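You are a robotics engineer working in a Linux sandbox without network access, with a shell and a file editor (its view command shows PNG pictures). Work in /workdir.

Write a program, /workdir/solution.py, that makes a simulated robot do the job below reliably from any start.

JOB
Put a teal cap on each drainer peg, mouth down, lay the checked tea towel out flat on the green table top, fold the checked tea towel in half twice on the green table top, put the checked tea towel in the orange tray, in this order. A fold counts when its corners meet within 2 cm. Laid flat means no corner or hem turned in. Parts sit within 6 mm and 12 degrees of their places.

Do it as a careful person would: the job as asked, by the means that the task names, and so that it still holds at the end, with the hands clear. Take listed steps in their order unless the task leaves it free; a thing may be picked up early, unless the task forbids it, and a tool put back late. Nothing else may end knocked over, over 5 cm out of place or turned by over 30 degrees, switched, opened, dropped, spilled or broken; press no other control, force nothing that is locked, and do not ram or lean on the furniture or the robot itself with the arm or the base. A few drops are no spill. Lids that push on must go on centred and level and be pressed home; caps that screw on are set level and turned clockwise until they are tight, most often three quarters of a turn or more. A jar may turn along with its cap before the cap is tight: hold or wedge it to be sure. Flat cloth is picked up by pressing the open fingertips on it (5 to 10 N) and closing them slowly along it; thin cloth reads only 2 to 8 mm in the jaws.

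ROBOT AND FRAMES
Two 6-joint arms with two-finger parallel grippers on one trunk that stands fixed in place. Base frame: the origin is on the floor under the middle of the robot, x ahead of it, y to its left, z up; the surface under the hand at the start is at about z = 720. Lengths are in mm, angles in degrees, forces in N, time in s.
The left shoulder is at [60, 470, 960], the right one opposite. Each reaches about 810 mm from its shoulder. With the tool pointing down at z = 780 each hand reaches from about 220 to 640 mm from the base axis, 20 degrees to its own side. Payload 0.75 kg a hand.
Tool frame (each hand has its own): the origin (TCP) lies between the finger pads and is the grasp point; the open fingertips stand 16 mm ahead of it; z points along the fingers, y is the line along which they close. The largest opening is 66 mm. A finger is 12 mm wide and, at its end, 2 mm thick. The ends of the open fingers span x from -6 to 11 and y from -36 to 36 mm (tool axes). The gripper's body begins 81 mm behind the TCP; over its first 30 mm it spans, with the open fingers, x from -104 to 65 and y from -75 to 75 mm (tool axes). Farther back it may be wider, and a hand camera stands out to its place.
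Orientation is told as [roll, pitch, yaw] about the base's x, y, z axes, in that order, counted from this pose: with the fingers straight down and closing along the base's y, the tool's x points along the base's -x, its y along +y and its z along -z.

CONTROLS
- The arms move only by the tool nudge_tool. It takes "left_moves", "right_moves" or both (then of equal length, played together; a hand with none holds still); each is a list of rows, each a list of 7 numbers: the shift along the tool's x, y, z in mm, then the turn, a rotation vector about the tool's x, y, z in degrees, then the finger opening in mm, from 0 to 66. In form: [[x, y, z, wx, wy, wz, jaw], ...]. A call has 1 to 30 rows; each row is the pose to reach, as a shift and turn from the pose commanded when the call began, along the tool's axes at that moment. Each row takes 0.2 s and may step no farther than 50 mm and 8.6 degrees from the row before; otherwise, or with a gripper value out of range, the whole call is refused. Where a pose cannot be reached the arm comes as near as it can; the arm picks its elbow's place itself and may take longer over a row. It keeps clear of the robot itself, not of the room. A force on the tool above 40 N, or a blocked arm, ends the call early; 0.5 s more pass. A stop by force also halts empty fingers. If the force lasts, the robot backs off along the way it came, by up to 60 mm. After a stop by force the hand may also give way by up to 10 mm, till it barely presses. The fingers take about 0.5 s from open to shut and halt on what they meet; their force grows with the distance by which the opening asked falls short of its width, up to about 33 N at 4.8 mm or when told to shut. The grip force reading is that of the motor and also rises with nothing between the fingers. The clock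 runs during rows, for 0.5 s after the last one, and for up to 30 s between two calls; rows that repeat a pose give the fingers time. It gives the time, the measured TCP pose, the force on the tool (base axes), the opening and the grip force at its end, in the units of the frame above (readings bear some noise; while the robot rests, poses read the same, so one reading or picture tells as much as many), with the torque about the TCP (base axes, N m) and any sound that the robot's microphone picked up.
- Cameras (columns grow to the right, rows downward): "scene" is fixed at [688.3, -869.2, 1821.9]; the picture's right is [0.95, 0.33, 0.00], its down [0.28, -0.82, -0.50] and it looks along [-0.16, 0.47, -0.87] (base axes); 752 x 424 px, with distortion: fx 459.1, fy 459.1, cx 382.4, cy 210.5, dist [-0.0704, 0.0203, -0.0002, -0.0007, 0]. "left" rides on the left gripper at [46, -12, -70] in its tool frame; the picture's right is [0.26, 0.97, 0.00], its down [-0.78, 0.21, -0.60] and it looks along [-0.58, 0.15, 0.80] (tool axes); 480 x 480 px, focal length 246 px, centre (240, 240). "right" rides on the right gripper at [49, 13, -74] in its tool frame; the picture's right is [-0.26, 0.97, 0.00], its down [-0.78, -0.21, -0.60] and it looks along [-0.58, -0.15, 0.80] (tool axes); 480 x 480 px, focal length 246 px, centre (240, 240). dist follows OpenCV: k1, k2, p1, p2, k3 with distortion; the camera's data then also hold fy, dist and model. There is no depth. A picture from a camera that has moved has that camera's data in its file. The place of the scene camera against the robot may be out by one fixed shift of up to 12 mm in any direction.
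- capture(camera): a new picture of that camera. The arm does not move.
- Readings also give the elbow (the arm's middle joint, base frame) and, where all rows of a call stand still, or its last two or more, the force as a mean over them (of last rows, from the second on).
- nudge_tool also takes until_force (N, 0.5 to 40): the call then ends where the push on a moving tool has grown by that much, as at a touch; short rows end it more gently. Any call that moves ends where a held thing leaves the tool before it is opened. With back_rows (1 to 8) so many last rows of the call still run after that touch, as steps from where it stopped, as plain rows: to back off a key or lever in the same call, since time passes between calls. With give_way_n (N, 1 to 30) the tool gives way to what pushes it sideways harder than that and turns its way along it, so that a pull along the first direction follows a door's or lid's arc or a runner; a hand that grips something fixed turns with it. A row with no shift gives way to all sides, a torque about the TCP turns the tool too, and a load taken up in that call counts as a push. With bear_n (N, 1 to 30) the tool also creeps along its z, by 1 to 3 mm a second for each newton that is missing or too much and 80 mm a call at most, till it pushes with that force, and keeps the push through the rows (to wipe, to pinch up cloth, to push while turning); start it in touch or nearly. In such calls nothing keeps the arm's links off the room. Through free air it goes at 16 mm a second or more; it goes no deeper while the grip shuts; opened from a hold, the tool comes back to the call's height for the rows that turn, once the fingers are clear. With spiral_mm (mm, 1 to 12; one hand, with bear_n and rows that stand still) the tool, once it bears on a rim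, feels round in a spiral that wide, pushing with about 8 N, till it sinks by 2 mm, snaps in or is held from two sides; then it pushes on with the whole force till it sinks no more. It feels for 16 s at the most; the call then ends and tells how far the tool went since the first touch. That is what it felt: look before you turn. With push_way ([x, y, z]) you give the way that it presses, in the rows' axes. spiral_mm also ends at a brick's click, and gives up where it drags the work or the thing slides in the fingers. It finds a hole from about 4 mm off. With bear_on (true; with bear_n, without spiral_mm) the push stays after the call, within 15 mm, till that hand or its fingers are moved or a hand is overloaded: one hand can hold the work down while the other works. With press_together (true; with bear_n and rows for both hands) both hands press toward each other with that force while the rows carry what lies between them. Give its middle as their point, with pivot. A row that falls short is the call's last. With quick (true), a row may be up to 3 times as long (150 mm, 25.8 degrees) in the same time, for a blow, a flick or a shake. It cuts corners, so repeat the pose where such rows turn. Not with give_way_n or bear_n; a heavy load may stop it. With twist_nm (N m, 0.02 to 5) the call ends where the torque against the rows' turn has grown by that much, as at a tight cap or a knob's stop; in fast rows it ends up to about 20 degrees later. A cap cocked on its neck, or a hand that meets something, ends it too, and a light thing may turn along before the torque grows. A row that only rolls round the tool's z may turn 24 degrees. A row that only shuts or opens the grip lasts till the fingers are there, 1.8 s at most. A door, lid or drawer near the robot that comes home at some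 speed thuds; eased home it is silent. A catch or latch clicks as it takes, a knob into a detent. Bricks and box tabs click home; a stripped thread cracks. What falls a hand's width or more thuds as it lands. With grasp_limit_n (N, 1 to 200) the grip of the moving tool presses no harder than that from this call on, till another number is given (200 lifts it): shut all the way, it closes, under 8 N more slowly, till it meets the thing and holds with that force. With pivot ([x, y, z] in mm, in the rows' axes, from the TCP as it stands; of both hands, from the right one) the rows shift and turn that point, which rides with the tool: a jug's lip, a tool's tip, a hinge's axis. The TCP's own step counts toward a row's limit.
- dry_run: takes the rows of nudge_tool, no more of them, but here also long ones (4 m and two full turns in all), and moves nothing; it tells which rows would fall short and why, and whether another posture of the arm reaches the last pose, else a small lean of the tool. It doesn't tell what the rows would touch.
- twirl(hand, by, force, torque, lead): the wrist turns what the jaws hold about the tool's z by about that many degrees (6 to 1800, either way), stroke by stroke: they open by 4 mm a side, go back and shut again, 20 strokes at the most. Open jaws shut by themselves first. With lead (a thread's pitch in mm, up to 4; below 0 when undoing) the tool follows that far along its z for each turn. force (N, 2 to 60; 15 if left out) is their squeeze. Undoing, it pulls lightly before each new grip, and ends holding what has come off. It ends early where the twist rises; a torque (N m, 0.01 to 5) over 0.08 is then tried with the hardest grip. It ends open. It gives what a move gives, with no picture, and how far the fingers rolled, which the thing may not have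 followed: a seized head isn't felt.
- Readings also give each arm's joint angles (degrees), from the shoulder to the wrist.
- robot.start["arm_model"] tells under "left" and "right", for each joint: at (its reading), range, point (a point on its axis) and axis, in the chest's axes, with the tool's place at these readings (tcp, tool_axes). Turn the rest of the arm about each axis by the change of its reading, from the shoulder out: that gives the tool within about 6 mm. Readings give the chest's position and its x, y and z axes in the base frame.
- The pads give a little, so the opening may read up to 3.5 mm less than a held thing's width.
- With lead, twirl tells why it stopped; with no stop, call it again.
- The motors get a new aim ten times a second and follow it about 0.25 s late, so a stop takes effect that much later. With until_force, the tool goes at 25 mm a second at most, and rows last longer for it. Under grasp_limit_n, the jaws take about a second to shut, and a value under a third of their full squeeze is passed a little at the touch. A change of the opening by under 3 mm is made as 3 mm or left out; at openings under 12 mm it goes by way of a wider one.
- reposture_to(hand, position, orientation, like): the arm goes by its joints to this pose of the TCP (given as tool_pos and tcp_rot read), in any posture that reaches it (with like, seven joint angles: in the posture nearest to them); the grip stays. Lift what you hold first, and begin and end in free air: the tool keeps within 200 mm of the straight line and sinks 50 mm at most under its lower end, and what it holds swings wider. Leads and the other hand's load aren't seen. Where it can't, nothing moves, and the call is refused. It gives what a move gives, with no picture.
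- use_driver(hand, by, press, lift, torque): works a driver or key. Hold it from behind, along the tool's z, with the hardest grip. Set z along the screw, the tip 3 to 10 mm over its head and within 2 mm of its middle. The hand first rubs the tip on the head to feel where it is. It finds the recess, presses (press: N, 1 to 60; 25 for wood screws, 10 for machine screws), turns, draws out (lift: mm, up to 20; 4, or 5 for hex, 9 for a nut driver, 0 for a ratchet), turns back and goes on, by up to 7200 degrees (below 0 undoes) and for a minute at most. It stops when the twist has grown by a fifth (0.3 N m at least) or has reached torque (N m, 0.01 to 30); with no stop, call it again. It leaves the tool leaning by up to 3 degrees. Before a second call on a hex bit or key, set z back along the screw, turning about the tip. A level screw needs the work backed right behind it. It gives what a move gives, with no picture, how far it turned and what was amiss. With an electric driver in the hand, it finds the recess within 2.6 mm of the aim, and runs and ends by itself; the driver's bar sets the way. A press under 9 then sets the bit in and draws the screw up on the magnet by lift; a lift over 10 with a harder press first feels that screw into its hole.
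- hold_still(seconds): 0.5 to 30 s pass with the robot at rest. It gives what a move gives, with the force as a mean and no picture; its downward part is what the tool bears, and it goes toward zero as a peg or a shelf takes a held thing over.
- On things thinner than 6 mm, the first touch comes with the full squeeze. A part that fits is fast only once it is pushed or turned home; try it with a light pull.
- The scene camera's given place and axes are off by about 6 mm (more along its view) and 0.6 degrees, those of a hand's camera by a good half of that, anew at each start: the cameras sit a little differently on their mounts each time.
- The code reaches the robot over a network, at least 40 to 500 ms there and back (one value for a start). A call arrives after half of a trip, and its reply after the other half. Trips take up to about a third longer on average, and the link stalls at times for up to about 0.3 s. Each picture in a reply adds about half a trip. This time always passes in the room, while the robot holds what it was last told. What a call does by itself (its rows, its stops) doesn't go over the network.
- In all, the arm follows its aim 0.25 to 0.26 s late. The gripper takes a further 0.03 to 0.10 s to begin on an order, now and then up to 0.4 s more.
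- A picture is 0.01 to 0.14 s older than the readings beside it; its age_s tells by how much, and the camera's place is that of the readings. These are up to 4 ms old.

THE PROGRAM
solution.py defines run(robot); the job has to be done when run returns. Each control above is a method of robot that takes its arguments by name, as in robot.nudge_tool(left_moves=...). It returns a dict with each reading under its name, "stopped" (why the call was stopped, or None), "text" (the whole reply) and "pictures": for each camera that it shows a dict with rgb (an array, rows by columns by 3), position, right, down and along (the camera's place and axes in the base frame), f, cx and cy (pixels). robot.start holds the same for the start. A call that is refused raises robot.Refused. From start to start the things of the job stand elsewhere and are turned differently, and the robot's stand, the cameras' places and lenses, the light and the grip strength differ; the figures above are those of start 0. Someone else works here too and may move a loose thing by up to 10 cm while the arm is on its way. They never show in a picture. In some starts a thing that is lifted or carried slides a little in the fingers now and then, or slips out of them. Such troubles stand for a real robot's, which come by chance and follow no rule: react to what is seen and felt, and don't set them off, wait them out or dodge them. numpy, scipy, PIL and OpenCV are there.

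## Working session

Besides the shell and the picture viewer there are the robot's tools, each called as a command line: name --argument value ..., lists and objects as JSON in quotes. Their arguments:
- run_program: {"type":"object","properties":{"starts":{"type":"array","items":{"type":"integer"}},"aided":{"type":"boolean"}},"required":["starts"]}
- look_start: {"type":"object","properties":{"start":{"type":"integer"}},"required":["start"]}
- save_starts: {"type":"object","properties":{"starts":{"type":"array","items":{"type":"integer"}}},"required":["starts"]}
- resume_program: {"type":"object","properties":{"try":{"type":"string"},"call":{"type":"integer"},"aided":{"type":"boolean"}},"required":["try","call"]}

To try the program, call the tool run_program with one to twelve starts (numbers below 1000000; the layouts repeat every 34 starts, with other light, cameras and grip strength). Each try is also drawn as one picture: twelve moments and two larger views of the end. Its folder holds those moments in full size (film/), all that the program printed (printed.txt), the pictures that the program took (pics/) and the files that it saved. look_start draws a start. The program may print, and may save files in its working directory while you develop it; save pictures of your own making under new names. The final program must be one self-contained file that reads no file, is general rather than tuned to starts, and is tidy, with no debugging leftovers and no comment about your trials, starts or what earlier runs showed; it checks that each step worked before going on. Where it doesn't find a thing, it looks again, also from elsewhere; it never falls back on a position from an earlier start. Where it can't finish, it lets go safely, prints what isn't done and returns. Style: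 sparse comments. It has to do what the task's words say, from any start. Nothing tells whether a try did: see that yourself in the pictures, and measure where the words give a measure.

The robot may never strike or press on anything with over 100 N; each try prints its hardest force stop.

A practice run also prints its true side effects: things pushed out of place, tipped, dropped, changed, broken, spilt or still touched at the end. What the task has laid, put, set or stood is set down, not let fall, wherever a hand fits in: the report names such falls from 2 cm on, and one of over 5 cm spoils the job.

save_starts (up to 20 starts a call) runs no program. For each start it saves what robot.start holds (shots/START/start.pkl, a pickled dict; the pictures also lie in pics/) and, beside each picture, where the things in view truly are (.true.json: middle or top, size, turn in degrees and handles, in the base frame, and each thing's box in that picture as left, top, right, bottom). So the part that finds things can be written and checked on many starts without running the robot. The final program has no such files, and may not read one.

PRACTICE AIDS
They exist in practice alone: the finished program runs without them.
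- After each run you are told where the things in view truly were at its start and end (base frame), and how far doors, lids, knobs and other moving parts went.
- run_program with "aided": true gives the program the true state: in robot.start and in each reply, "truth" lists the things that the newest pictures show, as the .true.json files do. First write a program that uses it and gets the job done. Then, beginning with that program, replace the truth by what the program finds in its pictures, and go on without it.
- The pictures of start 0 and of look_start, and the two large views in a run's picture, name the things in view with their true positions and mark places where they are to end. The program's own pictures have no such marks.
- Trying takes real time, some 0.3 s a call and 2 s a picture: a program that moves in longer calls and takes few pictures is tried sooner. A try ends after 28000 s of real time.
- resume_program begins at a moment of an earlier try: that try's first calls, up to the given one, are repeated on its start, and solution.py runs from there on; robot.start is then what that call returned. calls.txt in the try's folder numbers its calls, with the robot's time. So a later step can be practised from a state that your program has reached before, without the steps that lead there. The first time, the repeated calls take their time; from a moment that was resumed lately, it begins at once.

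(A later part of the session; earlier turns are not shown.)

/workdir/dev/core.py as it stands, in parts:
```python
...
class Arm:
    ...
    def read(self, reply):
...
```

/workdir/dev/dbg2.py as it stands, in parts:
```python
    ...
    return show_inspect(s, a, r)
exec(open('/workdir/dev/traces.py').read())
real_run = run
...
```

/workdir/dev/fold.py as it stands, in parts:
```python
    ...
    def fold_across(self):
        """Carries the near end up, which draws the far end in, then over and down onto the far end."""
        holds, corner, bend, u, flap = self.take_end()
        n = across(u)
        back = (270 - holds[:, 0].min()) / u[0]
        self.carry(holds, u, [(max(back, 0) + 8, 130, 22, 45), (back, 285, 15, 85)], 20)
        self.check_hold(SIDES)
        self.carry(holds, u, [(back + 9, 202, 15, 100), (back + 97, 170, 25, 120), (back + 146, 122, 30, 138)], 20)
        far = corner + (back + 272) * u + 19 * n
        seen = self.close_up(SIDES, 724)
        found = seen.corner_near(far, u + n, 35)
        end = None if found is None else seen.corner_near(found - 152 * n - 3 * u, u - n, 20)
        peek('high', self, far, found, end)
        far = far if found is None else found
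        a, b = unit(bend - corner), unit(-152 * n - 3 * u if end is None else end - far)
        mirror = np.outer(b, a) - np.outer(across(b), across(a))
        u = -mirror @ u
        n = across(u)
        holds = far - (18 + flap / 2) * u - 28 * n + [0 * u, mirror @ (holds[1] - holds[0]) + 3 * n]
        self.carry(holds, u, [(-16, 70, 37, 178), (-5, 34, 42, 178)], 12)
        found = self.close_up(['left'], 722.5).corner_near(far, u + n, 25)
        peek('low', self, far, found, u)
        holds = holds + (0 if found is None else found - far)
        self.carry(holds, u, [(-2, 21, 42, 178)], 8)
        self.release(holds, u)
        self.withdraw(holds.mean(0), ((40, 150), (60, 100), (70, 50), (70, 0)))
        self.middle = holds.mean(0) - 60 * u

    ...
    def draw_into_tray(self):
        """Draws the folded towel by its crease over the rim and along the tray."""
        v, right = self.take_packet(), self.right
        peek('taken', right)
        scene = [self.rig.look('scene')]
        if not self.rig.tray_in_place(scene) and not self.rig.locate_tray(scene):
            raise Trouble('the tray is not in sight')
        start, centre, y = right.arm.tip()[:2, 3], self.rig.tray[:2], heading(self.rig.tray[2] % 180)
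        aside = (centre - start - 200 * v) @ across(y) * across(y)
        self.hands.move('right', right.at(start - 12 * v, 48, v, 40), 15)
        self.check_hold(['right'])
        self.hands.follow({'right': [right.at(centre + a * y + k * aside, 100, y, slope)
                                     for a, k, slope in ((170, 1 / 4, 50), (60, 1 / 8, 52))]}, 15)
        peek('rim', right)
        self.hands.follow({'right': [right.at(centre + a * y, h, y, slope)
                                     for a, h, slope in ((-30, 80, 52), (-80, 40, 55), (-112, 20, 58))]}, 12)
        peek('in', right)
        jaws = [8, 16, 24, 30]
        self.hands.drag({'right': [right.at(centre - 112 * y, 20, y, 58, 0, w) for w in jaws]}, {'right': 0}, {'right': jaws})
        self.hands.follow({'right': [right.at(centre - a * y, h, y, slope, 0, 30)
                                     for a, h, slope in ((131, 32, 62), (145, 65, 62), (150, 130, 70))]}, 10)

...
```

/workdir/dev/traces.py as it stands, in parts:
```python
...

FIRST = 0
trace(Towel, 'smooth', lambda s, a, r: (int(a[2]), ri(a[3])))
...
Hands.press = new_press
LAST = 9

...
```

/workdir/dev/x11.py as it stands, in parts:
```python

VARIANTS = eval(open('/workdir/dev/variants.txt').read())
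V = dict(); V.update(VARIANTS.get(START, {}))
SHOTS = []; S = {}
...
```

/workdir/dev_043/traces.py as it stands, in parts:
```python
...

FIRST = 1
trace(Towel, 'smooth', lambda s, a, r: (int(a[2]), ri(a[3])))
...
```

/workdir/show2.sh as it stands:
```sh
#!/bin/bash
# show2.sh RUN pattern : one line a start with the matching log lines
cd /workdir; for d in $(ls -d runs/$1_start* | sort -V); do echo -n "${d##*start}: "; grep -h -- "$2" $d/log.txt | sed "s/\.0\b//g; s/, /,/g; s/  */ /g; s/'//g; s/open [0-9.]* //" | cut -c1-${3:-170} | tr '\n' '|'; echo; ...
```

View /workdir/v/m.png

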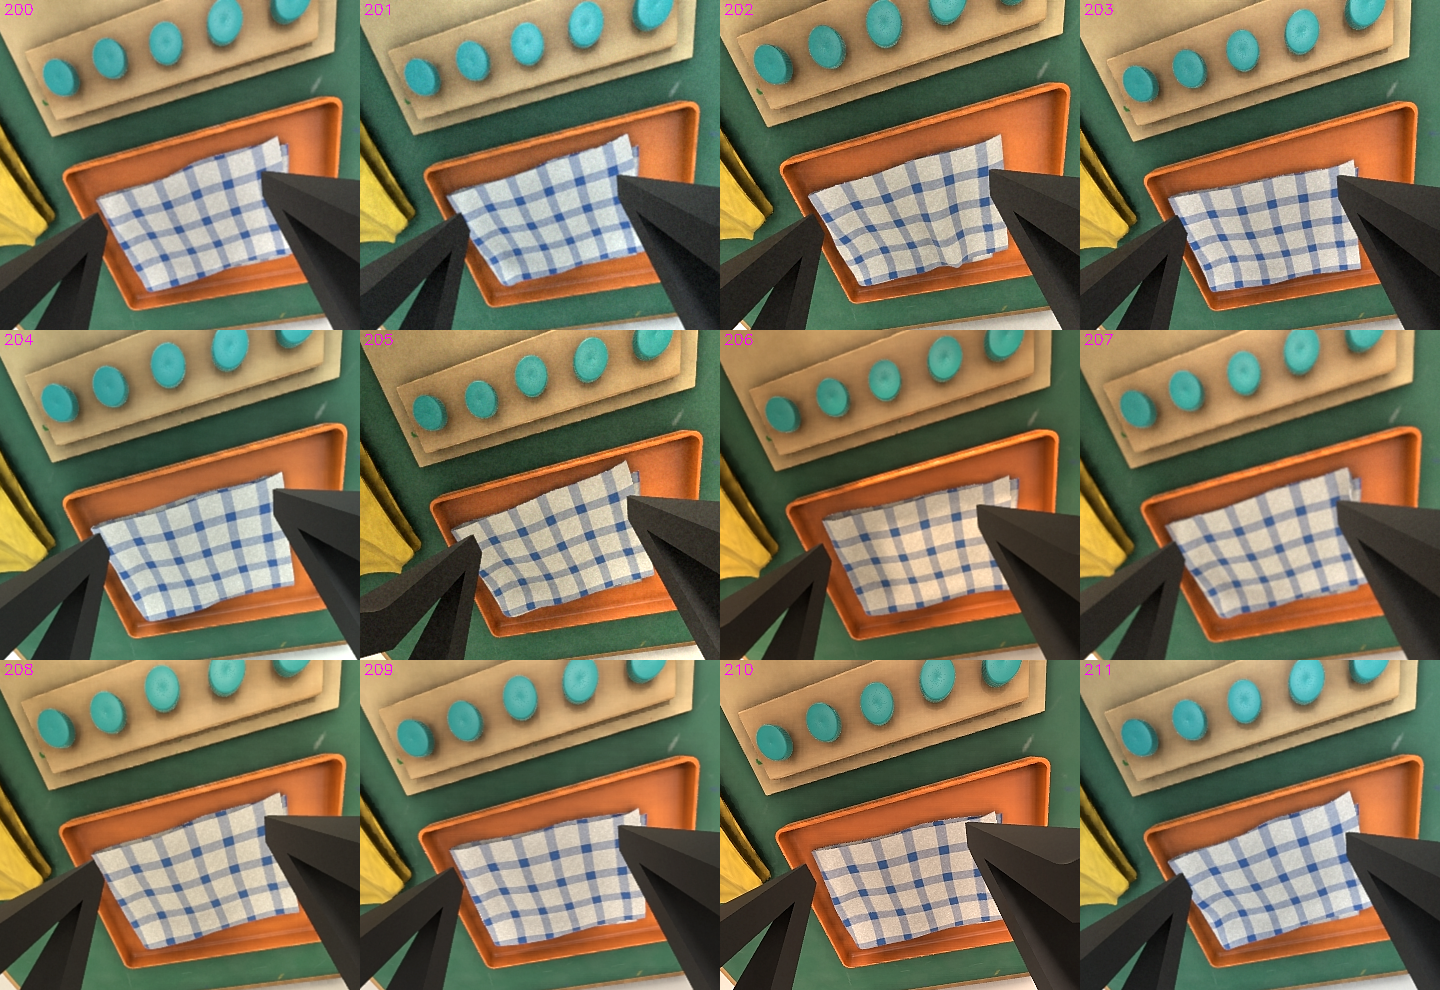

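```bash
cd /workdir && ./show2.sh 042 "laid\|PACKET\|taken\|  rim\|  in \|  end" 70; echo; ./show2.sh 041 "PACKET\|taken\|  rim\|  in " 70
```

```text
12:  laid [[-5,-4,5],[-17,2,4],[-13,-2,1]]|PACKET [1,1] 68 [[-5,-1,5],[-17,3,4],[-14,-1,1]]| taken [[-5,-1,5],[-16,3,4],[-14,-1,1]] 3.1 [-125,601]| rim [[-8,2,6],[-17,4,4],[-13,-1,1]] 2.9 [-64,254]| in [[-12,6,10],[-16,3,8],[-13,0,5]] 2.9 [-68,107]| end [[-11,6,10],[-16,3,8],[-13,0,5]] 65.6 [-68,108]|
14:  laid [[1,-5,3],[-14,3,4],[-12,-1,1]]|PACKET [0,-1] 71 [[-2,-2,4],[-14,4,4],[-13,0,1]]| taken [[-1,-3,4],[-14,4,4],[-12,-1,1]] 2.2 [-131,600]| rim [[-8,2,5],[-13,4,4],[-12,0,1]] 2.2 [-74,257]| in [[-11,7,10],[-13,4,8],[-11,0,5]] 2.2 [-87,109]| end [[-11,7,10],[-13,5,8],[-11,1,5]] 65.9 [-87,107]|
16:  laid [[-1,-7,8],[-12,-3,4],[-13,-2,1]]|PACKET [-1,-1] 70 [[-2,-4,5],[-12,-2,4],[-13,0,1]]| taken [[-1,-3,5],[-11,-2,4],[-13,0,1]] 3.1 [-133,595]| rim [[-6,0,5],[-11,-2,4],[-12,-1,1]] 3.1 [-70,247]| in [[-10,3,10],[-10,-3,8],[-12,0,5]] 3.1 [-75,98]| end [[-10,3,10],[-10,-3,8],[-12,0,5]] 66.1 [-75,98]|
18:  laid [[-3,-1,5],[-9,0,4],[-12,-2,1]]|PACKET [-1,-4] 70 [[-2,2,4],[-8,1,4],[-11,-1,1]]| taken [[-2,3,4],[-9,2,4],[-13,0,1]] 4 [-129,604]| rim [[-7,5,5],[-9,1,4],[-12,-1,1]] 3.6 [-64,252]| in [[-10,7,9],[-10,1,8],[-9,-1,5]] 3.6 [-73,103]| end [[-10,7,9],[-10,1,8],[-9,-1,5]] 65.7 [-73,103]|
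21:  laid [[5,-9,3],[-9,-5,4],[-14,0,1]]|PACKET [0,-1] 71 [[4,-6,3],[-9,-4,4],[-14,0,1]]| taken [[1,-4,5],[-8,-4,4],[-14,0,1]] 3.6 [-87,540]| rim [[-2,-1,4],[-9,-4,4],[-14,-1,1]] 3.6 [-75,241]| in [[-5,3,9],[-6,-4,8],[-15,0,5]] 3.6 [-77,86]| end [[-6,3,9],[-7,-4,7],[-15,0,5]] 65.8 [-77,87]|
23:  laid [[-10,1,4],[-22,-2,4],[-13,-3,1]]|PACKET [0,0] 68 [[-12,2,4],[-22,-1,4],[-13,-3,1]]| taken [[-11,2,4],[-21,-1,4],[-12,-3,1]] 3.7 [-79,559]| rim [[-10,2,4],[-21,-2,4],[-12,-3,1]] 3.6 [-83,240]| in [[-10,4,9],[-17,-1,8],[-9,-1,5]] 3.6 [-81,99]| end [[-10,4,9],[-17,-1,8],[-9,-1,5]] 65.7 [-81,99]|
25:  laid [[-1,-2,6],[-11,-1,4],[-13,-1,1]]|PACKET [0,-1] 69 [[-2,2,4],[-10,1,4],[-12,0,1]]| taken [[-2,2,4],[-10,1,4],[-13,-1,1]] 3.6 [-82,550]| rim [[-8,5,6],[-11,0,4],[-13,-1,1]] 3.6 [-86,252]| in [[-9,6,10],[-10,0,8],[-10,-1,5]] 3.6 [-82,94]| end [[-9,6,10],[-9,0,8],[-10,-1,5]] 65.9 [-82,94]|
28:  laid [[-1,-10,4],[-16,-4,5],[-12,-2,1]]|PACKET [1,3] 70 [[-3,-6,3],[-16,-2,5],[-13,0,1]]| taken [[-3,-6,3],[-16,-3,5],[-13,0,1]] 11.2 [-132,596]| rim [[-13,2,6],[-17,-2,4],[-12,-1,1]] 10.7 [-63,245]| in [[-14,4,10],[-17,-1,8],[-10,1,5]] 10.7 [-71,96]| end [[-15,4,10],[-17,-2,8],[-10,0,5]] 65.9 [-70,97]|
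29:  laid [[2,-14,4],[-13,-7,4],[-11,0,1]]|PACKET [0,0] 70 [[-1,-10,4],[-13,-7,4],[-12,0,1]]| taken [[0,-9,3],[-13,-6,4],[-12,0,1]] 2.3 [-126,606]| rim [[-5,-6,5],[-13,-7,4],[-12,-1,1]] 2.3 [-71,256]| in [[-8,-2,10],[-11,-6,8],[-11,1,5]] 2.3 [-79,108]| end [[-8,-2,10],[-11,-6,8],[-11,1,5]] 65.4 [-79,108]|
30: 
32:  laid [[1,-5,5],[-13,-3,4],[-13,-1,1]]|PACKET [0,-1] 72 [[1,-2,4],[-12,-1,4],[-13,0,1]]| taken [[-2,-2,5],[-13,-1,4],[-13,0,1]] 3.7 [-135,585]| rim [[-5,3,5],[-12,-1,4],[-12,1,1]] 3.5 [-76,246]| in [[-9,6,9],[-10,-2,8],[-13,0,5]] 3.5 [-81,83]| end [[-9,6,9],[-10,-2,8],[-13,0,5]] 66 [-81,83]|
33:  laid [[-5,-11,5],[-20,-7,4],[-12,1,1]]|PACKET [0,0] 71 [[-7,-9,5],[-20,-7,4],[-12,1,1]]| taken [[-6,-7,5],[-20,-6,4],[-12,2,1]] 3.3 [-134,590]| rim [[-5,-8,5],[-19,-6,4],[-12,2,1]] 3.3 [-68,243]| in [[-9,-3,10],[-18,-7,8],[-13,2,5]] 3.3 [-70,98]| end [[-9,-3,10],[-18,-7,8],[-13,2,5]] 66 [-70,98]|

1: PACKET [-1,-2] 72 [[4,7,2],[-10,4,4],[-14,0,1]]| taken [[4,6,1],[-9,3,4],[-14,0,1]] 3.4 [-89,547]| rim [[7,6,1],[-8,4,4],[-14,0,1]] 3.4 [-75,242]| in [[3,12,6],[-7,8,6],[-17,2,5]] 3.4 [-77,98]|
2: PACKET [4,8] 66 [[8,1,1],[-5,0,3],[-13,0,1]]| taken [[9,3,1],[-5,0,3],[-12,0,1]] 3.2 [-76,540]| rim [[10,2,1],[-5,0,3],[-14,0,1]] 3.2 [-83,228]| in [[4,9,6],[-6,4,6],[-17,0,5]] 3.2 [-83,81]|
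3: PACKET [1,2] 68 [[2,5,4],[-9,7,3],[-12,2,1]]| taken [[-1,7,3],[-10,7,3],[-12,2,1]] 8.6 [-77,536]| rim [[-9,11,4],[-11,6,3],[-13,0,1]] 8.6 [-90,224]| in [[-14,15,9],[-12,7,7],[-14,2,5]] 8.6 [-86,84]|
4: PACKET [-1,-2] 72 [[-7,10,4],[-19,14,1],[-14,0,1]]|PACKET [-1,-2] 72 [[-8,10,5],[-20,12,1],[-14,0,1]]|PACKET [-1,-2] 72 [[-8,10,5],[-20,12,1],[-13,-1,1]]| taken [[-7,10,5],[-20,12,1],[-14,0,1]] 2.5 [-88,559]| rim [[-4,11,3],[-18,12,1],[-14,-1,1]] 2.5 [-72,245]| in [[-10,18,8],[-19,14,6],[-17,2,5]] 2.4 [-66,109]|
5: PACKET [-2,-6] 67 [[-1,3,5],[-13,5,4],[-14,-1,1]]|PACKET [-1,-3] 68 [[-5,5,6],[-13,5,4],[-13,-1,1]]| taken [[-5,5,6],[-12,6,4],[-13,-1,1]] 2.8 [-116,553]| rim [[-8,8,6],[-12,6,4],[-13,0,1]] 2.8 [-65,252]| in [[-13,10,10],[-13,5,8],[-14,3,5]] 2.8 [-67,106]|
6: PACKET [0,-1] 64 [[-4,4,6],[-14,6,4],[-12,1,1]]| taken [[-4,4,6],[-15,7,4],[-13,1,1]] 2.3 [-108,594]| rim [[-9,5,7],[-15,6,4],[-12,0,1]] 2.3 [-62,262]| in [[-13,11,10],[-15,8,8],[-13,2,5]] 2.3 [-65,114]|
7: PACKET [-1,-2] 70 [[-2,10,4],[-13,11,3],[-13,0,1]]| taken [[-4,13,3],[-13,11,3],[-12,-1,1]] 9 [-78,540]| rim [[-9,15,4],[-14,10,3],[-13,-2,1]] 2.4 [-90,238]| in [[-14,20,7],[-13,13,6],[-16,0,5]] 2.4 [-83,98]|
8: PACKET [-1,-4] 70 [[-3,10,5],[-15,11,4],[-12,2,1]]| taken [[-3,10,5],[-15,11,4],[-12,2,1]] 2.9 [-80,539]| rim [[-10,16,6],[-14,11,4],[-12,2,1]] 2.6 [-67,265]| in [[-13,18,9],[-14,11,8],[-13,4,5]] 2.6 [-67,101]|
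9: PACKET [-1,-3] 81 [[17,-28,1],[-6,-21,3],[-12,0,1]]| taken [[18,-28,1],[-5,-21,3],[-12,0,1]] 3.8 [-101,526]| rim [[21,-29,1],[-2,-23,3],[-13,-1,1]] 3.8 [-83,248]| in [[17,-23,5],[3,-24,6],[-17,0,5]] 3.8 [-81,90]|
10: PACKET [1,2] 69 [[-8,1,3],[-25,2,4],[-13,-1,1]]|PACKET [0,0] 70 [[-8,1,4],[-25,1,4],[-13,0,1]]| taken [[-7,2,4],[-24,3,4],[-12,0,1]] 1.6 [-131,603]| rim [[-8,2,3],[-25,3,4],[-12,0,1]] 1.5 [-62,260]| in [[-10,7,10],[-17,2,8],[-9,2,5]] 1.5 [-55,117]|
11: PACKET [1,2] 68 [[-3,0,4],[-26,-2,4],[-12,-3,1]]| taken [[-3,0,4],[-26,-2,4],[-12,-3,1]] 2.9 [-136,587]| rim [[-3,-2,4],[-26,-4,5],[-11,-4,1]] 2.5 [-83,250]| in [[-10,2,9],[-21,-4,8],[-11,-2,5]] 2.5 [-83,101]|
15: PACKET [-1,-3] 70 [[0,5,3],[-9,4,3],[-11,1,1]]| taken [[1,4,3],[-9,4,3],[-11,1,1]] 3.5 [-78,548]| rim [[-5,11,4],[-9,4,3],[-11,2,1]] 3.2 [-72,251]| in [[-10,14,8],[-9,4,8],[-10,3,5]] 3.2 [-64,110]|
```

```bash
cd /workdir && python3 - <<'EOF'
def sub(path, old, new):
    s = open(path).read(); assert old in s, (path, old); open(path, 'w').write(s.replace(old, new))
F = 'dev/fold.py'
sub(F, "* u - 28 * n", "* u - 31 * n")
sub(F, "centre + a * y + k * aside, 100, y, slope)", "centre + a * y + k * aside, V['h'], y, slope)")
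sub(F, "((-30, 80, 52),", "((-30, min(80, V['h'] - 5), 52),")
sub('dev/x11.py', "V = dict()", "V = dict(h=100)")
sub('dev/traces.py', "FIRST = 0", "FIRST = 1"); sub('dev/traces.py', "LAST = 9", "LAST = 5")
open('dev/variants.txt', 'w').write(str({s: dict(h=68) for s in (200, 203, 204, 205, 208, 211)}))
EOF
./b.sh x11.py
```

```text
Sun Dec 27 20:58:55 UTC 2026
```

run_program --starts '[200,201,202,203,204,205,206,207,208,209,210,211]' --aided true

```text
start 200: the program ran to its end; ended at 300 s after 195 calls; force stops 0; side effects: none; picture: runs/045_start200/film.png
truly, at the start (base frame, mm): teal bottle cap middle [335.0, -518.0, 734.0], turned -90.0 degrees; teal bottle cap middle [325.0, -459.0, 734.0], turned -40.0 degrees; teal bottle cap middle [335.0, -400.0, 734.0], turned 10.0 degrees; teal bottle cap middle [325.0, -341.0, 734.0], turned 60.0 degrees; teal bottle cap middle [335.0, -282.0, 734.0], turned 110.0 degrees; checked tea towel middle [460.0, 200.0, 720.0], its own corners [[220.0, 91.0, 676.0], [645.0, -2.0, 722.0], [720.0, 306.0, 721.0], [267.0, 398.0, 721.0]], 100% lying open; green table top top [548.0, -200.0, 720.0], turned -90.0 degrees; orange tray top [613.0, -400.0, 724.0], turned 0.0 degrees; cap drainer middle [420.0, -400.0, 746.0], turned 0.0 degrees; draining board middle [378.0, -400.0, 724.0], turned 0.0 degrees
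truly, at the end (base frame, mm): teal bottle cap middle [335.0, -518.0, 734.0], turned -90.0 degrees; teal bottle cap middle [325.0, -459.0, 734.0], turned -40.0 degrees; teal bottle cap middle [335.0, -400.0, 734.0], turned 10.0 degrees; teal bottle cap middle [325.0, -341.0, 734.0], turned 60.0 degrees; teal bottle cap middle [335.0, -282.0, 734.0], turned 110.0 degrees; checked tea towel middle [616.0, -421.0, 728.0], its own corners [[543.0, -303.0, 725.0], [542.0, -312.0, 728.0], [539.0, -311.0, 729.0], [541.0, -318.0, 725.0]], 26% lying open; green table top top [548.0, -200.0, 720.0], turned -90.0 degrees; orange tray top [613.0, -402.0, 724.0], turned 0.0 degrees; cap drainer middle [420.0, -400.0, 746.0], turned 0.0 degrees; orange tray middle [613.0, -402.0, 735.0], turned 0.0 degrees; draining board middle [378.0, -400.0, 724.0], turned 0.0 degrees; folded yellow t-shirt middle [471.0, -688.0, 751.0], turned -89.0 degrees; folded yellow t-shirt middle [469.0, -685.0, 730.0], turned -91.0 degrees
The job is done.

start 201: the program ran to its end; ended at 344 s after 200 calls; force stops 0; side effects: none; picture: runs/045_start201/film.png
truly, at the start (base frame, mm): teal bottle cap middle [285.0, -468.0, 734.0], turned -90.0 degrees; teal bottle cap middle [275.0, -409.0, 734.0], turned -40.0 degrees; teal bottle cap middle [285.0, -350.0, 734.0], turned 10.0 degrees; teal bottle cap middle [275.0, -291.0, 734.0], turned 60.0 degrees; teal bottle cap middle [285.0, -232.0, 734.0], turned 110.0 degrees; checked tea towel middle [446.0, 260.0, 721.0], its own corners [[182.0, 140.0, 720.0], [639.0, 66.0, 722.0], [701.0, 376.0, 721.0], [245.0, 450.0, 721.0]], 100% lying open; green table top top [498.0, -150.0, 720.0], turned -90.0 degrees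; orange tray top [563.0, -350.0, 724.0], turned 0.0 degrees; cap drainer middle [370.0, -350.0, 746.0], turned 0.0 degrees; draining board middle [328.0, -350.0, 724.0], turned 0.0 degrees; orange tray middle [563.0, -350.0, 735.0], turned 0.0 degrees; folded yellow t-shirt middle [421.0, -638.0, 751.0], turned -89.0 degrees; folded yellow t-shirt middle [419.0, -635.0, 730.0], turned -91.0 degrees
truly, at the end (base frame, mm): teal bottle cap middle [285.0, -468.0, 734.0], turned -90.0 degrees; teal bottle cap middle [275.0, -409.0, 734.0], turned -40.0 degrees; teal bottle cap middle [285.0, -350.0, 734.0], turned 10.0 degrees; teal bottle cap middle [275.0, -291.0, 734.0], turned 60.0 degrees; teal bottle cap middle [285.0, -232.0, 734.0], turned 110.0 degrees; checked tea towel middle [564.0, -371.0, 728.0], its own corners [[488.0, -255.0, 726.0], [488.0, -265.0, 728.0], [482.0, -264.0, 730.0], [486.0, -268.0, 725.0]], 26% lying open; green table top top [498.0, -150.0, 720.0], turned -90.0 degrees; orange tray top [563.0, -350.0, 724.0], turned 0.0 degrees; cap drainer middle [370.0, -350.0, 746.0], turned 0.0 degrees; orange tray middle [563.0, -350.0, 735.0], turned 0.0 degrees; draining board middle [328.0, -350.0, 724.0], turned 0.0 degrees; folded yellow t-shirt middle [421.0, -638.0, 751.0], turned -89.0 degrees; folded yellow t-shirt middle [419.0, -635.0, 730.0], turned -91.0 degrees
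The job is done.

start 202: the program ran to its end; ended at 321 s after 190 calls; force stops 0; side effects: none; picture: runs/045_start202/film.png
truly, at the start (base frame, mm): teal bottle cap middle [335.0, -518.0, 734.0], turned -90.0 degrees; teal bottle cap middle [325.0, -459.0, 734.0], turned -40.0 degrees; teal bottle cap middle [335.0, -400.0, 734.0], turned 10.0 degrees; teal bottle cap middle [325.0, -341.0, 734.0], turned 60.0 degrees; teal bottle cap middle [335.0, -282.0, 734.0], turned 110.0 degrees; checked tea towel middle [463.0, 194.0, 721.0], its own corners [[230.0, 24.0, 715.0], [691.0, 43.0, 722.0], [690.0, 359.0, 721.0], [229.0, 340.0, 715.0]], 100% lying open; green table top top [548.0, -200.0, 720.0], turned -90.0 degrees; orange tray top [613.0, -400.0, 724.0], turned 0.0 degrees; draining board middle [378.0, -400.0, 724.0], turned 0.0 degrees; cap drainer middle [420.0, -400.0, 746.0], turned 0.0 degrees; orange tray middle [613.0, -400.0, 735.0], turned 0.0 degrees; folded yellow t-shirt middle [471.0, -688.0, 751.0], turned -89.0 degrees; folded yellow t-shirt middle [469.0, -685.0, 730.0], turned -91.0 degrees
truly, at the end (base frame, mm): teal bottle cap middle [335.0, -518.0, 734.0], turned -90.0 degrees; teal bottle cap middle [325.0, -459.0, 734.0], turned -40.0 degrees; teal bottle cap middle [335.0, -400.0, 734.0], turned 10.0 degrees; teal bottle cap middle [325.0, -341.0, 734.0], turned 60.0 degrees; teal bottle cap middle [335.0, -282.0, 734.0], turned 110.0 degrees; checked tea towel middle [617.0, -418.0, 728.0], its own corners [[541.0, -303.0, 726.0], [537.0, -313.0, 727.0], [528.0, -315.0, 729.0], [542.0, -318.0, 725.0]], 27% lying open; green table top top [548.0, -200.0, 720.0], turned -90.0 degrees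; orange tray top [613.0, -400.0, 724.0], turned 0.0 degrees; cap drainer middle [420.0, -400.0, 746.0], turned 0.0 degrees; orange tray middle [613.0, -400.0, 735.0], turned 0.0 degrees; draining board middle [378.0, -400.0, 724.0], turned 0.0 degrees; folded yellow t-shirt middle [471.0, -688.0, 751.0], turned -89.0 degrees; folded yellow t-shirt middle [469.0, -685.0, 730.0], turned -91.0 degrees
The job is done.

start 203: the program ran to its end; ended at 289 s after 192 calls; force stops 0; side effects: none; picture: runs/045_start203/film.png
truly, at the start (base frame, mm): teal bottle cap middle [335.0, -518.0, 734.0], turned -90.0 degrees; teal bottle cap middle [325.0, -459.0, 734.0], turned -40.0 degrees; teal bottle cap middle [335.0, -400.0, 734.0], turned 10.0 degrees; teal bottle cap middle [325.0, -341.0, 734.0], turned 60.0 degrees; teal bottle cap middle [335.0, -282.0, 734.0], turned 110.0 degrees; checked tea towel middle [462.0, 138.0, 720.0], its own corners [[219.0, 21.0, 683.0], [654.0, -58.0, 722.0], [718.0, 252.0, 721.0], [262.0, 330.0, 721.0]], 100% lying open; green table top top [548.0, -200.0, 720.0], turned -90.0 degrees; orange tray top [613.0, -400.0, 724.0], turned 0.0 degrees; cap drainer middle [420.0, -400.0, 746.0], turned 0.0 degrees; draining board middle [378.0, -400.0, 724.0], turned 0.0 degrees; orange tray middle [613.0, -400.0, 735.0], turned 0.0 degrees; folded yellow t-shirt middle [471.0, -688.0, 751.0], turned -89.0 degrees; folded yellow t-shirt middle [469.0, -685.0, 730.0], turned -91.0 degrees
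truly, at the end (base frame, mm): teal bottle cap middle [335.0, -518.0, 734.0], turned -90.0 degrees; teal bottle cap middle [325.0, -459.0, 734.0], turned -40.0 degrees; teal bottle cap middle [335.0, -400.0, 734.0], turned 10.0 degrees; teal bottle cap middle [325.0, -341.0, 734.0], turned 60.0 degrees; teal bottle cap middle [335.0, -282.0, 734.0], turned 110.0 degrees; checked tea towel middle [613.0, -420.0, 728.0], its own corners [[545.0, -300.0, 726.0], [547.0, -309.0, 728.0], [538.0, -309.0, 730.0], [544.0, -312.0, 725.0]], 26% lying open; green table top top [548.0, -200.0, 720.0], turned -90.0 degrees; orange tray top [613.0, -400.0, 724.0], turned 0.0 degrees; cap drainer middle [420.0, -400.0, 746.0], turned 0.0 degrees; orange tray middle [613.0, -400.0, 735.0], turned 0.0 degrees; draining board middle [378.0, -400.0, 724.0], turned 0.0 degrees; folded yellow t-shirt middle [471.0, -688.0, 751.0], turned -89.0 degrees; folded yellow t-shirt middle [469.0, -685.0, 730.0], turned -91.0 degrees
The job is done.

start 204: the program ran to its end; ended at 361 s after 204 calls; force stops 0; side effects: none; picture: runs/045_start204/film.png
truly, at the start (base frame, mm): teal bottle cap middle [335.0, -518.0, 734.0], turned -90.0 degrees; teal bottle cap middle [325.0, -459.0, 734.0], turned -40.0 degrees; teal bottle cap middle [335.0, -400.0, 734.0], turned 10.0 degrees; teal bottle cap middle [325.0, -341.0, 734.0], turned 60.0 degrees; teal bottle cap middle [335.0, -282.0, 734.0], turned 110.0 degrees; checked tea towel middle [448.0, 188.0, 720.0], its own corners [[234.0, -5.0, 716.0], [691.0, 62.0, 722.0], [657.0, 376.0, 721.0], [230.0, 308.0, 678.0]], 100% lying open; green table top top [548.0, -200.0, 720.0], turned -90.0 degrees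; orange tray top [613.0, -400.0, 724.0], turned 0.0 degrees; cap drainer middle [420.0, -400.0, 746.0], turned 0.0 degrees; draining board middle [378.0, -400.0, 724.0], turned 0.0 degrees; orange tray middle [613.0, -400.0, 735.0], turned 0.0 degrees
truly, at the end (base frame, mm): teal bottle cap middle [335.0, -518.0, 734.0], turned -90.0 degrees; teal bottle cap middle [325.0, -459.0, 734.0], turned -40.0 degrees; teal bottle cap middle [335.0, -400.0, 734.0], turned 10.0 degrees; teal bottle cap middle [325.0, -341.0, 734.0], turned 60.0 degrees; teal bottle cap middle [335.0, -282.0, 734.0], turned 110.0 degrees; checked tea towel middle [617.0, -405.0, 728.0], its own corners [[531.0, -295.0, 726.0], [541.0, -302.0, 728.0], [534.0, -301.0, 730.0], [533.0, -304.0, 725.0]], 26% lying open; green table top top [548.0, -200.0, 720.0], turned -90.0 degrees; orange tray top [613.0, -400.0, 724.0], turned 0.0 degrees; cap drainer middle [420.0, -400.0, 746.0], turned 0.0 degrees; orange tray middle [613.0, -400.0, 735.0], turned 0.0 degrees; draining board middle [378.0, -400.0, 724.0], turned 0.0 degrees; folded yellow t-shirt middle [471.0, -688.0, 751.0], turned -89.0 degrees; folded yellow t-shirt middle [469.0, -685.0, 730.0], turned -91.0 degrees
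The job is done.

start 205: the program ran to its end; ended at 347 s after 206 calls; force stops 0; side effects: none; picture: runs/045_start205/film.png
truly, at the start (base frame, mm): teal bottle cap middle [285.0, -468.0, 734.0], turned -90.0 degrees; teal bottle cap middle [275.0, -409.0, 734.0], turned -40.0 degrees; teal bottle cap middle [285.0, -350.0, 734.0], turned 10.0 degrees; teal bottle cap middle [275.0, -291.0, 734.0], turned 60.0 degrees; teal bottle cap middle [285.0, -232.0, 734.0], turned 110.0 degrees; checked tea towel middle [418.0, 239.0, 720.0], its own corners [[165.0, 168.0, 673.0], [573.0, 13.0, 722.0], [690.0, 307.0, 721.0], [254.0, 462.0, 721.0]], 100% lying open; green table top top [498.0, -150.0, 720.0], turned -90.0 degrees; orange tray top [563.0, -350.0, 724.0], turned 0.0 degrees; cap drainer middle [370.0, -350.0, 746.0], turned 0.0 degrees; draining board middle [328.0, -350.0, 724.0], turned 0.0 degrees; orange tray middle [563.0, -350.0, 735.0], turned 0.0 degrees; folded yellow t-shirt middle [421.0, -638.0, 751.0], turned -89.0 degrees; folded yellow t-shirt middle [419.0, -635.0, 730.0], turned -91.0 degrees
truly, at the end (base frame, mm): teal bottle cap middle [285.0, -468.0, 734.0], turned -90.0 degrees; teal bottle cap middle [275.0, -409.0, 734.0], turned -40.0 degrees; teal bottle cap middle [285.0, -350.0, 734.0], turned 10.0 degrees; teal bottle cap middle [275.0, -291.0, 734.0], turned 60.0 degrees; teal bottle cap middle [285.0, -232.0, 734.0], turned 110.0 degrees; checked tea towel middle [558.0, -368.0, 729.0], its own corners [[476.0, -257.0, 725.0], [479.0, -265.0, 727.0], [474.0, -259.0, 728.0], [476.0, -274.0, 725.0]], 27% lying open; green table top top [498.0, -150.0, 720.0], turned -90.0 degrees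; orange tray top [563.0, -350.0, 724.0], turned 0.0 degrees; cap drainer middle [370.0, -350.0, 746.0], turned 0.0 degrees; orange tray middle [563.0, -350.0, 735.0], turned 0.0 degrees; draining board middle [328.0, -350.0, 724.0], turned 0.0 degrees; folded yellow t-shirt middle [421.0, -638.0, 751.0], turned -89.0 degrees; folded yellow t-shirt middle [419.0, -635.0, 730.0], turned -91.0 degrees
The job is done.

start 206: the program ran to its end; ended at 373 s after 224 calls; force stops 0; side effects: none; picture: runs/045_start206/film.png
truly, at the start (base frame, mm): teal bottle cap middle [285.0, -468.0, 734.0], turned -90.0 degrees; teal bottle cap middle [275.0, -409.0, 734.0], turned -40.0 degrees; teal bottle cap middle [285.0, -350.0, 734.0], turned 10.0 degrees; teal bottle cap middle [275.0, -291.0, 734.0], turned 60.0 degrees; teal bottle cap middle [285.0, -232.0, 734.0], turned 110.0 degrees; checked tea towel middle [403.0, 267.0, 720.0], its own corners [[173.0, 186.0, 658.0], [566.0, 47.0, 722.0], [672.0, 346.0, 721.0], [231.0, 474.0, 698.0]], 100% lying open; green table top top [498.0, -150.0, 720.0], turned -90.0 degrees; orange tray top [563.0, -350.0, 724.0], turned 0.0 degrees; cap drainer middle [370.0, -350.0, 746.0], turned 0.0 degrees; draining board middle [328.0, -350.0, 724.0], turned 0.0 degrees; orange tray middle [563.0, -350.0, 735.0], turned 0.0 degrees; folded yellow t-shirt middle [421.0, -638.0, 751.0], turned -89.0 degrees; folded yellow t-shirt middle [419.0, -635.0, 730.0], turned -91.0 degrees
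truly, at the end (base frame, mm): teal bottle cap middle [285.0, -468.0, 734.0], turned -90.0 degrees; teal bottle cap middle [275.0, -409.0, 734.0], turned -40.0 degrees; teal bottle cap middle [285.0, -350.0, 734.0], turned 10.0 degrees; teal bottle cap middle [275.0, -291.0, 734.0], turned 60.0 degrees; teal bottle cap middle [285.0, -232.0, 734.0], turned 110.0 degrees; checked tea towel middle [564.0, -352.0, 728.0], its own corners [[485.0, -237.0, 726.0], [490.0, -249.0, 728.0], [484.0, -245.0, 729.0], [485.0, -249.0, 725.0]], 26% lying open; green table top top [498.0, -150.0, 720.0], turned -90.0 degrees; orange tray top [563.0, -350.0, 724.0], turned 0.0 degrees; cap drainer middle [370.0, -350.0, 746.0], turned 0.0 degrees; orange tray middle [563.0, -350.0, 735.0], turned 0.0 degrees; draining board middle [328.0, -350.0, 724.0], turned 0.0 degrees; folded yellow t-shirt middle [421.0, -638.0, 751.0], turned -89.0 degrees; folded yellow t-shirt middle [419.0, -635.0, 730.0], turned -91.0 degrees
The job is done.

start 207: the program ran to its end; ended at 297 s after 200 calls; force stops 0; side effects: none; picture: runs/045_start207/film.png
truly, at the start (base frame, mm): teal bottle cap middle [285.0, -468.0, 734.0], turned -90.0 degrees; teal bottle cap middle [275.0, -409.0, 734.0], turned -40.0 degrees; teal bottle cap middle [285.0, -350.0, 734.0], turned 10.0 degrees; teal bottle cap middle [275.0, -291.0, 734.0], turned 60.0 degrees; teal bottle cap middle [285.0, -232.0, 734.0], turned 110.0 degrees; checked tea towel middle [449.0, 200.0, 721.0], its own corners [[204.0, 46.0, 721.0], [667.0, 34.0, 722.0], [687.0, 350.0, 721.0], [224.0, 362.0, 721.0]], 100% lying open; green table top top [498.0, -150.0, 720.0], turned -90.0 degrees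; orange tray top [563.0, -350.0, 724.0], turned 0.0 degrees; cap drainer middle [370.0, -350.0, 746.0], turned 0.0 degrees; draining board middle [328.0, -350.0, 724.0], turned 0.0 degrees; orange tray middle [563.0, -350.0, 735.0], turned 0.0 degrees; folded yellow t-shirt middle [421.0, -638.0, 751.0], turned -89.0 degrees; folded yellow t-shirt middle [419.0, -635.0, 730.0], turned -91.0 degrees
truly, at the end (base frame, mm): teal bottle cap middle [285.0, -468.0, 734.0], turned -90.0 degrees; teal bottle cap middle [275.0, -409.0, 734.0], turned -40.0 degrees; teal bottle cap middle [285.0, -350.0, 734.0], turned 10.0 degrees; teal bottle cap middle [275.0, -291.0, 734.0], turned 60.0 degrees; teal bottle cap middle [285.0, -232.0, 734.0], turned 110.0 degrees; checked tea towel middle [567.0, -356.0, 729.0], its own corners [[491.0, -238.0, 726.0], [490.0, -254.0, 728.0], [485.0, -250.0, 730.0], [489.0, -252.0, 725.0]], 26% lying open; green table top top [498.0, -150.0, 720.0], turned -90.0 degrees; orange tray top [563.0, -350.0, 724.0], turned 0.0 degrees; cap drainer middle [370.0, -350.0, 746.0], turned 0.0 degrees; orange tray middle [563.0, -350.0, 735.0], turned 0.0 degrees; draining board middle [328.0, -350.0, 724.0], turned 0.0 degrees; folded yellow t-shirt middle [421.0, -638.0, 751.0], turned -89.0 degrees; folded yellow t-shirt middle [419.0, -635.0, 730.0], turned -91.0 degrees
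The job is done.

start 208: the program ran to its end; ended at 366 s after 218 calls; force stops 0; side effects: none; picture: runs/045_start208/film.png
truly, at the start (base frame, mm): teal bottle cap middle [285.0, -468.0, 734.0], turned -90.0 degrees; teal bottle cap middle [275.0, -409.0, 734.0], turned -40.0 degrees; teal bottle cap middle [285.0, -350.0, 734.0], turned 10.0 degrees; teal bottle cap middle [275.0, -291.0, 734.0], turned 60.0 degrees; teal bottle cap middle [285.0, -232.0, 734.0], turned 110.0 degrees; checked tea towel middle [380.0, 229.0, 718.0], its own corners [[182.0, 112.0, 643.0], [569.0, 32.0, 722.0], [635.0, 342.0, 721.0], [182.0, 421.0, 712.0]], 97% lying open; green table top top [498.0, -150.0, 720.0], turned -90.0 degrees; orange tray top [563.0, -350.0, 724.0], turned 0.0 degrees; cap drainer middle [370.0, -350.0, 746.0], turned 0.0 degrees; draining board middle [328.0, -350.0, 724.0], turned 0.0 degrees; orange tray middle [563.0, -350.0, 735.0], turned 0.0 degrees; folded yellow t-shirt middle [421.0, -638.0, 751.0], turned -89.0 degrees; folded yellow t-shirt middle [419.0, -635.0, 730.0], turned -91.0 degrees
truly, at the end (base frame, mm): teal bottle cap middle [285.0, -468.0, 734.0], turned -90.0 degrees; teal bottle cap middle [275.0, -409.0, 734.0], turned -40.0 degrees; teal bottle cap middle [285.0, -350.0, 734.0], turned 10.0 degrees; teal bottle cap middle [275.0, -291.0, 734.0], turned 60.0 degrees; teal bottle cap middle [285.0, -232.0, 734.0], turned 110.0 degrees; checked tea towel middle [562.0, -367.0, 728.0], its own corners [[492.0, -254.0, 725.0], [488.0, -256.0, 726.0], [483.0, -250.0, 726.0], [489.0, -271.0, 725.0]], 26% lying open; green table top top [498.0, -150.0, 720.0], turned -90.0 degrees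; orange tray top [563.0, -350.0, 724.0], turned 0.0 degrees; cap drainer middle [370.0, -350.0, 746.0], turned 0.0 degrees; orange tray middle [563.0, -350.0, 735.0], turned 0.0 degrees; draining board middle [328.0, -350.0, 724.0], turned 0.0 degrees; folded yellow t-shirt middle [421.0, -638.0, 751.0], turned -89.0 degrees; folded yellow t-shirt middle [419.0, -635.0, 730.0], turned -91.0 degrees; door lever middle [139.0, 772.0, 1021.0], turned to -0.0 degrees (shut 0.0, open 40.0)
truly, parts that move: door lever turns from 0 (shut) to 40 (open) degrees: -0 at the start, -0 to -0 on the way, -0 at the end
The job is done.

start 209: the program ran to its end; ended at 300 s after 196 calls; force stops 0; side effects: none; picture: runs/045_start209/film.png
truly, at the start (base frame, mm): teal bottle cap middle [335.0, -518.0, 734.0], turned -90.0 degrees; teal bottle cap middle [325.0, -459.0, 734.0], turned -40.0 degrees; teal bottle cap middle [335.0, -400.0, 734.0], turned 10.0 degrees; teal bottle cap middle [325.0, -341.0, 734.0], turned 60.0 degrees; teal bottle cap middle [335.0, -282.0, 734.0], turned 110.0 degrees; checked tea towel middle [502.0, 169.0, 721.0], its own corners [[249.0, 29.0, 721.0], [710.0, -9.0, 722.0], [748.0, 305.0, 721.0], [286.0, 343.0, 721.0]], 100% lying open; green table top top [548.0, -200.0, 720.0], turned -90.0 degrees; orange tray top [613.0, -400.0, 724.0], turned 0.0 degrees; draining board middle [378.0, -400.0, 724.0], turned 0.0 degrees; cap drainer middle [420.0, -400.0, 746.0], turned 0.0 degrees
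truly, at the end (base frame, mm): teal bottle cap middle [335.0, -518.0, 734.0], turned -90.0 degrees; teal bottle cap middle [325.0, -459.0, 734.0], turned -40.0 degrees; teal bottle cap middle [335.0, -400.0, 734.0], turned 10.0 degrees; teal bottle cap middle [325.0, -341.0, 734.0], turned 60.0 degrees; teal bottle cap middle [335.0, -282.0, 734.0], turned 110.0 degrees; checked tea towel middle [609.0, -411.0, 728.0], its own corners [[528.0, -301.0, 726.0], [523.0, -313.0, 728.0], [518.0, -311.0, 729.0], [528.0, -310.0, 725.0]], 27% lying open; green table top top [548.0, -200.0, 720.0], turned -90.0 degrees; orange tray top [613.0, -400.0, 724.0], turned 0.0 degrees; cap drainer middle [420.0, -400.0, 746.0], turned 0.0 degrees; orange tray middle [613.0, -400.0, 735.0], turned 0.0 degrees; draining board middle [378.0, -400.0, 724.0], turned 0.0 degrees; folded yellow t-shirt middle [471.0, -688.0, 751.0], turned -89.0 degrees; folded yellow t-shirt middle [469.0, -685.0, 730.0], turned -91.0 degrees
The job is done.

start 210: the program ran to its end; ended at 377 s after 198 calls; force stops 0; side effects: none; picture: runs/045_start210/film.png
truly, at the start (base frame, mm): teal bottle cap middle [335.0, -518.0, 734.0], turned -90.0 degrees; teal bottle cap middle [325.0, -459.0, 734.0], turned -40.0 degrees; teal bottle cap middle [335.0, -400.0, 734.0], turned 10.0 degrees; teal bottle cap middle [325.0, -341.0, 734.0], turned 60.0 degrees; teal bottle cap middle [335.0, -282.0, 734.0], turned 110.0 degrees; checked tea towel middle [449.0, 215.0, 719.0], its own corners [[224.0, 144.0, 651.0], [604.0, -11.0, 722.0], [721.0, 284.0, 721.0], [285.0, 425.0, 694.0]], 100% lying open; green table top top [548.0, -200.0, 720.0], turned -90.0 degrees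; orange tray top [613.0, -400.0, 724.0], turned 0.0 degrees; draining board middle [378.0, -400.0, 724.0], turned 0.0 degrees; cap drainer middle [420.0, -400.0, 746.0], turned 0.0 degrees; folded yellow t-shirt middle [471.0, -688.0, 751.0], turned -89.0 degrees; folded yellow t-shirt middle [469.0, -685.0, 730.0], turned -91.0 degrees; orange tray middle [613.0, -400.0, 735.0], turned 0.0 degrees
truly, at the end (base frame, mm): teal bottle cap middle [335.0, -518.0, 734.0], turned -90.0 degrees; teal bottle cap middle [325.0, -459.0, 734.0], turned -40.0 degrees; teal bottle cap middle [335.0, -400.0, 734.0], turned 10.0 degrees; teal bottle cap middle [325.0, -341.0, 734.0], turned 60.0 degrees; teal bottle cap middle [335.0, -282.0, 734.0], turned 110.0 degrees; checked tea towel middle [614.0, -421.0, 729.0], its own corners [[530.0, -311.0, 726.0], [533.0, -334.0, 728.0], [529.0, -318.0, 727.0], [530.0, -324.0, 725.0]], 26% lying open; green table top top [548.0, -200.0, 720.0], turned -90.0 degrees; orange tray top [613.0, -400.0, 724.0], turned 0.0 degrees; cap drainer middle [420.0, -400.0, 746.0], turned 0.0 degrees; orange tray middle [613.0, -400.0, 735.0], turned 0.0 degrees; draining board middle [378.0, -400.0, 724.0], turned 0.0 degrees; folded yellow t-shirt middle [471.0, -688.0, 751.0], turned -89.0 degrees; folded yellow t-shirt middle [469.0, -685.0, 730.0], turned -91.0 degrees
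The job is done.

start 211: the program ran to its end; ended at 320 s after 214 calls; force stops 0; side effects: none; picture: runs/045_start211/film.png
truly, at the start (base frame, mm): teal bottle cap middle [285.0, -468.0, 734.0], turned -90.0 degrees; teal bottle cap middle [275.0, -409.0, 734.0], turned -40.0 degrees; teal bottle cap middle [285.0, -350.0, 734.0], turned 10.0 degrees; teal bottle cap middle [275.0, -291.0, 734.0], turned 60.0 degrees; teal bottle cap middle [285.0, -232.0, 734.0], turned 110.0 degrees; checked tea towel middle [381.0, 223.0, 718.0], its own corners [[182.0, 94.0, 650.0], [579.0, 35.0, 722.0], [631.0, 348.0, 721.0], [179.0, 406.0, 704.0]], 98% lying open; green table top top [498.0, -150.0, 720.0], turned -90.0 degrees; orange tray top [563.0, -350.0, 724.0], turned 0.0 degrees; cap drainer middle [370.0, -350.0, 746.0], turned 0.0 degrees; draining board middle [328.0, -350.0, 724.0], turned 0.0 degrees; orange tray middle [563.0, -350.0, 735.0], turned 0.0 degrees; folded yellow t-shirt middle [421.0, -638.0, 751.0], turned -89.0 degrees; folded yellow t-shirt middle [419.0, -635.0, 730.0], turned -91.0 degrees
truly, at the end (base frame, mm): teal bottle cap middle [285.0, -468.0, 734.0], turned -90.0 degrees; teal bottle cap middle [275.0, -409.0, 734.0], turned -40.0 degrees; teal bottle cap middle [285.0, -350.0, 734.0], turned 10.0 degrees; teal bottle cap middle [275.0, -291.0, 734.0], turned 60.0 degrees; teal bottle cap middle [285.0, -232.0, 734.0], turned 110.0 degrees; checked tea towel middle [563.0, -370.0, 728.0], its own corners [[494.0, -250.0, 726.0], [494.0, -260.0, 728.0], [488.0, -259.0, 730.0], [492.0, -264.0, 725.0]], 26% lying open; green table top top [498.0, -150.0, 720.0], turned -90.0 degrees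; orange tray top [563.0, -350.0, 724.0], turned 0.0 degrees; cap drainer middle [370.0, -350.0, 746.0], turned 0.0 degrees; orange tray middle [563.0, -350.0, 735.0], turned 0.0 degrees; draining board middle [328.0, -350.0, 724.0], turned 0.0 degrees; folded yellow t-shirt middle [421.0, -638.0, 751.0], turned -89.0 degrees; folded yellow t-shirt middle [419.0, -635.0, 730.0], turned -91.0 degrees
The job is done.
```

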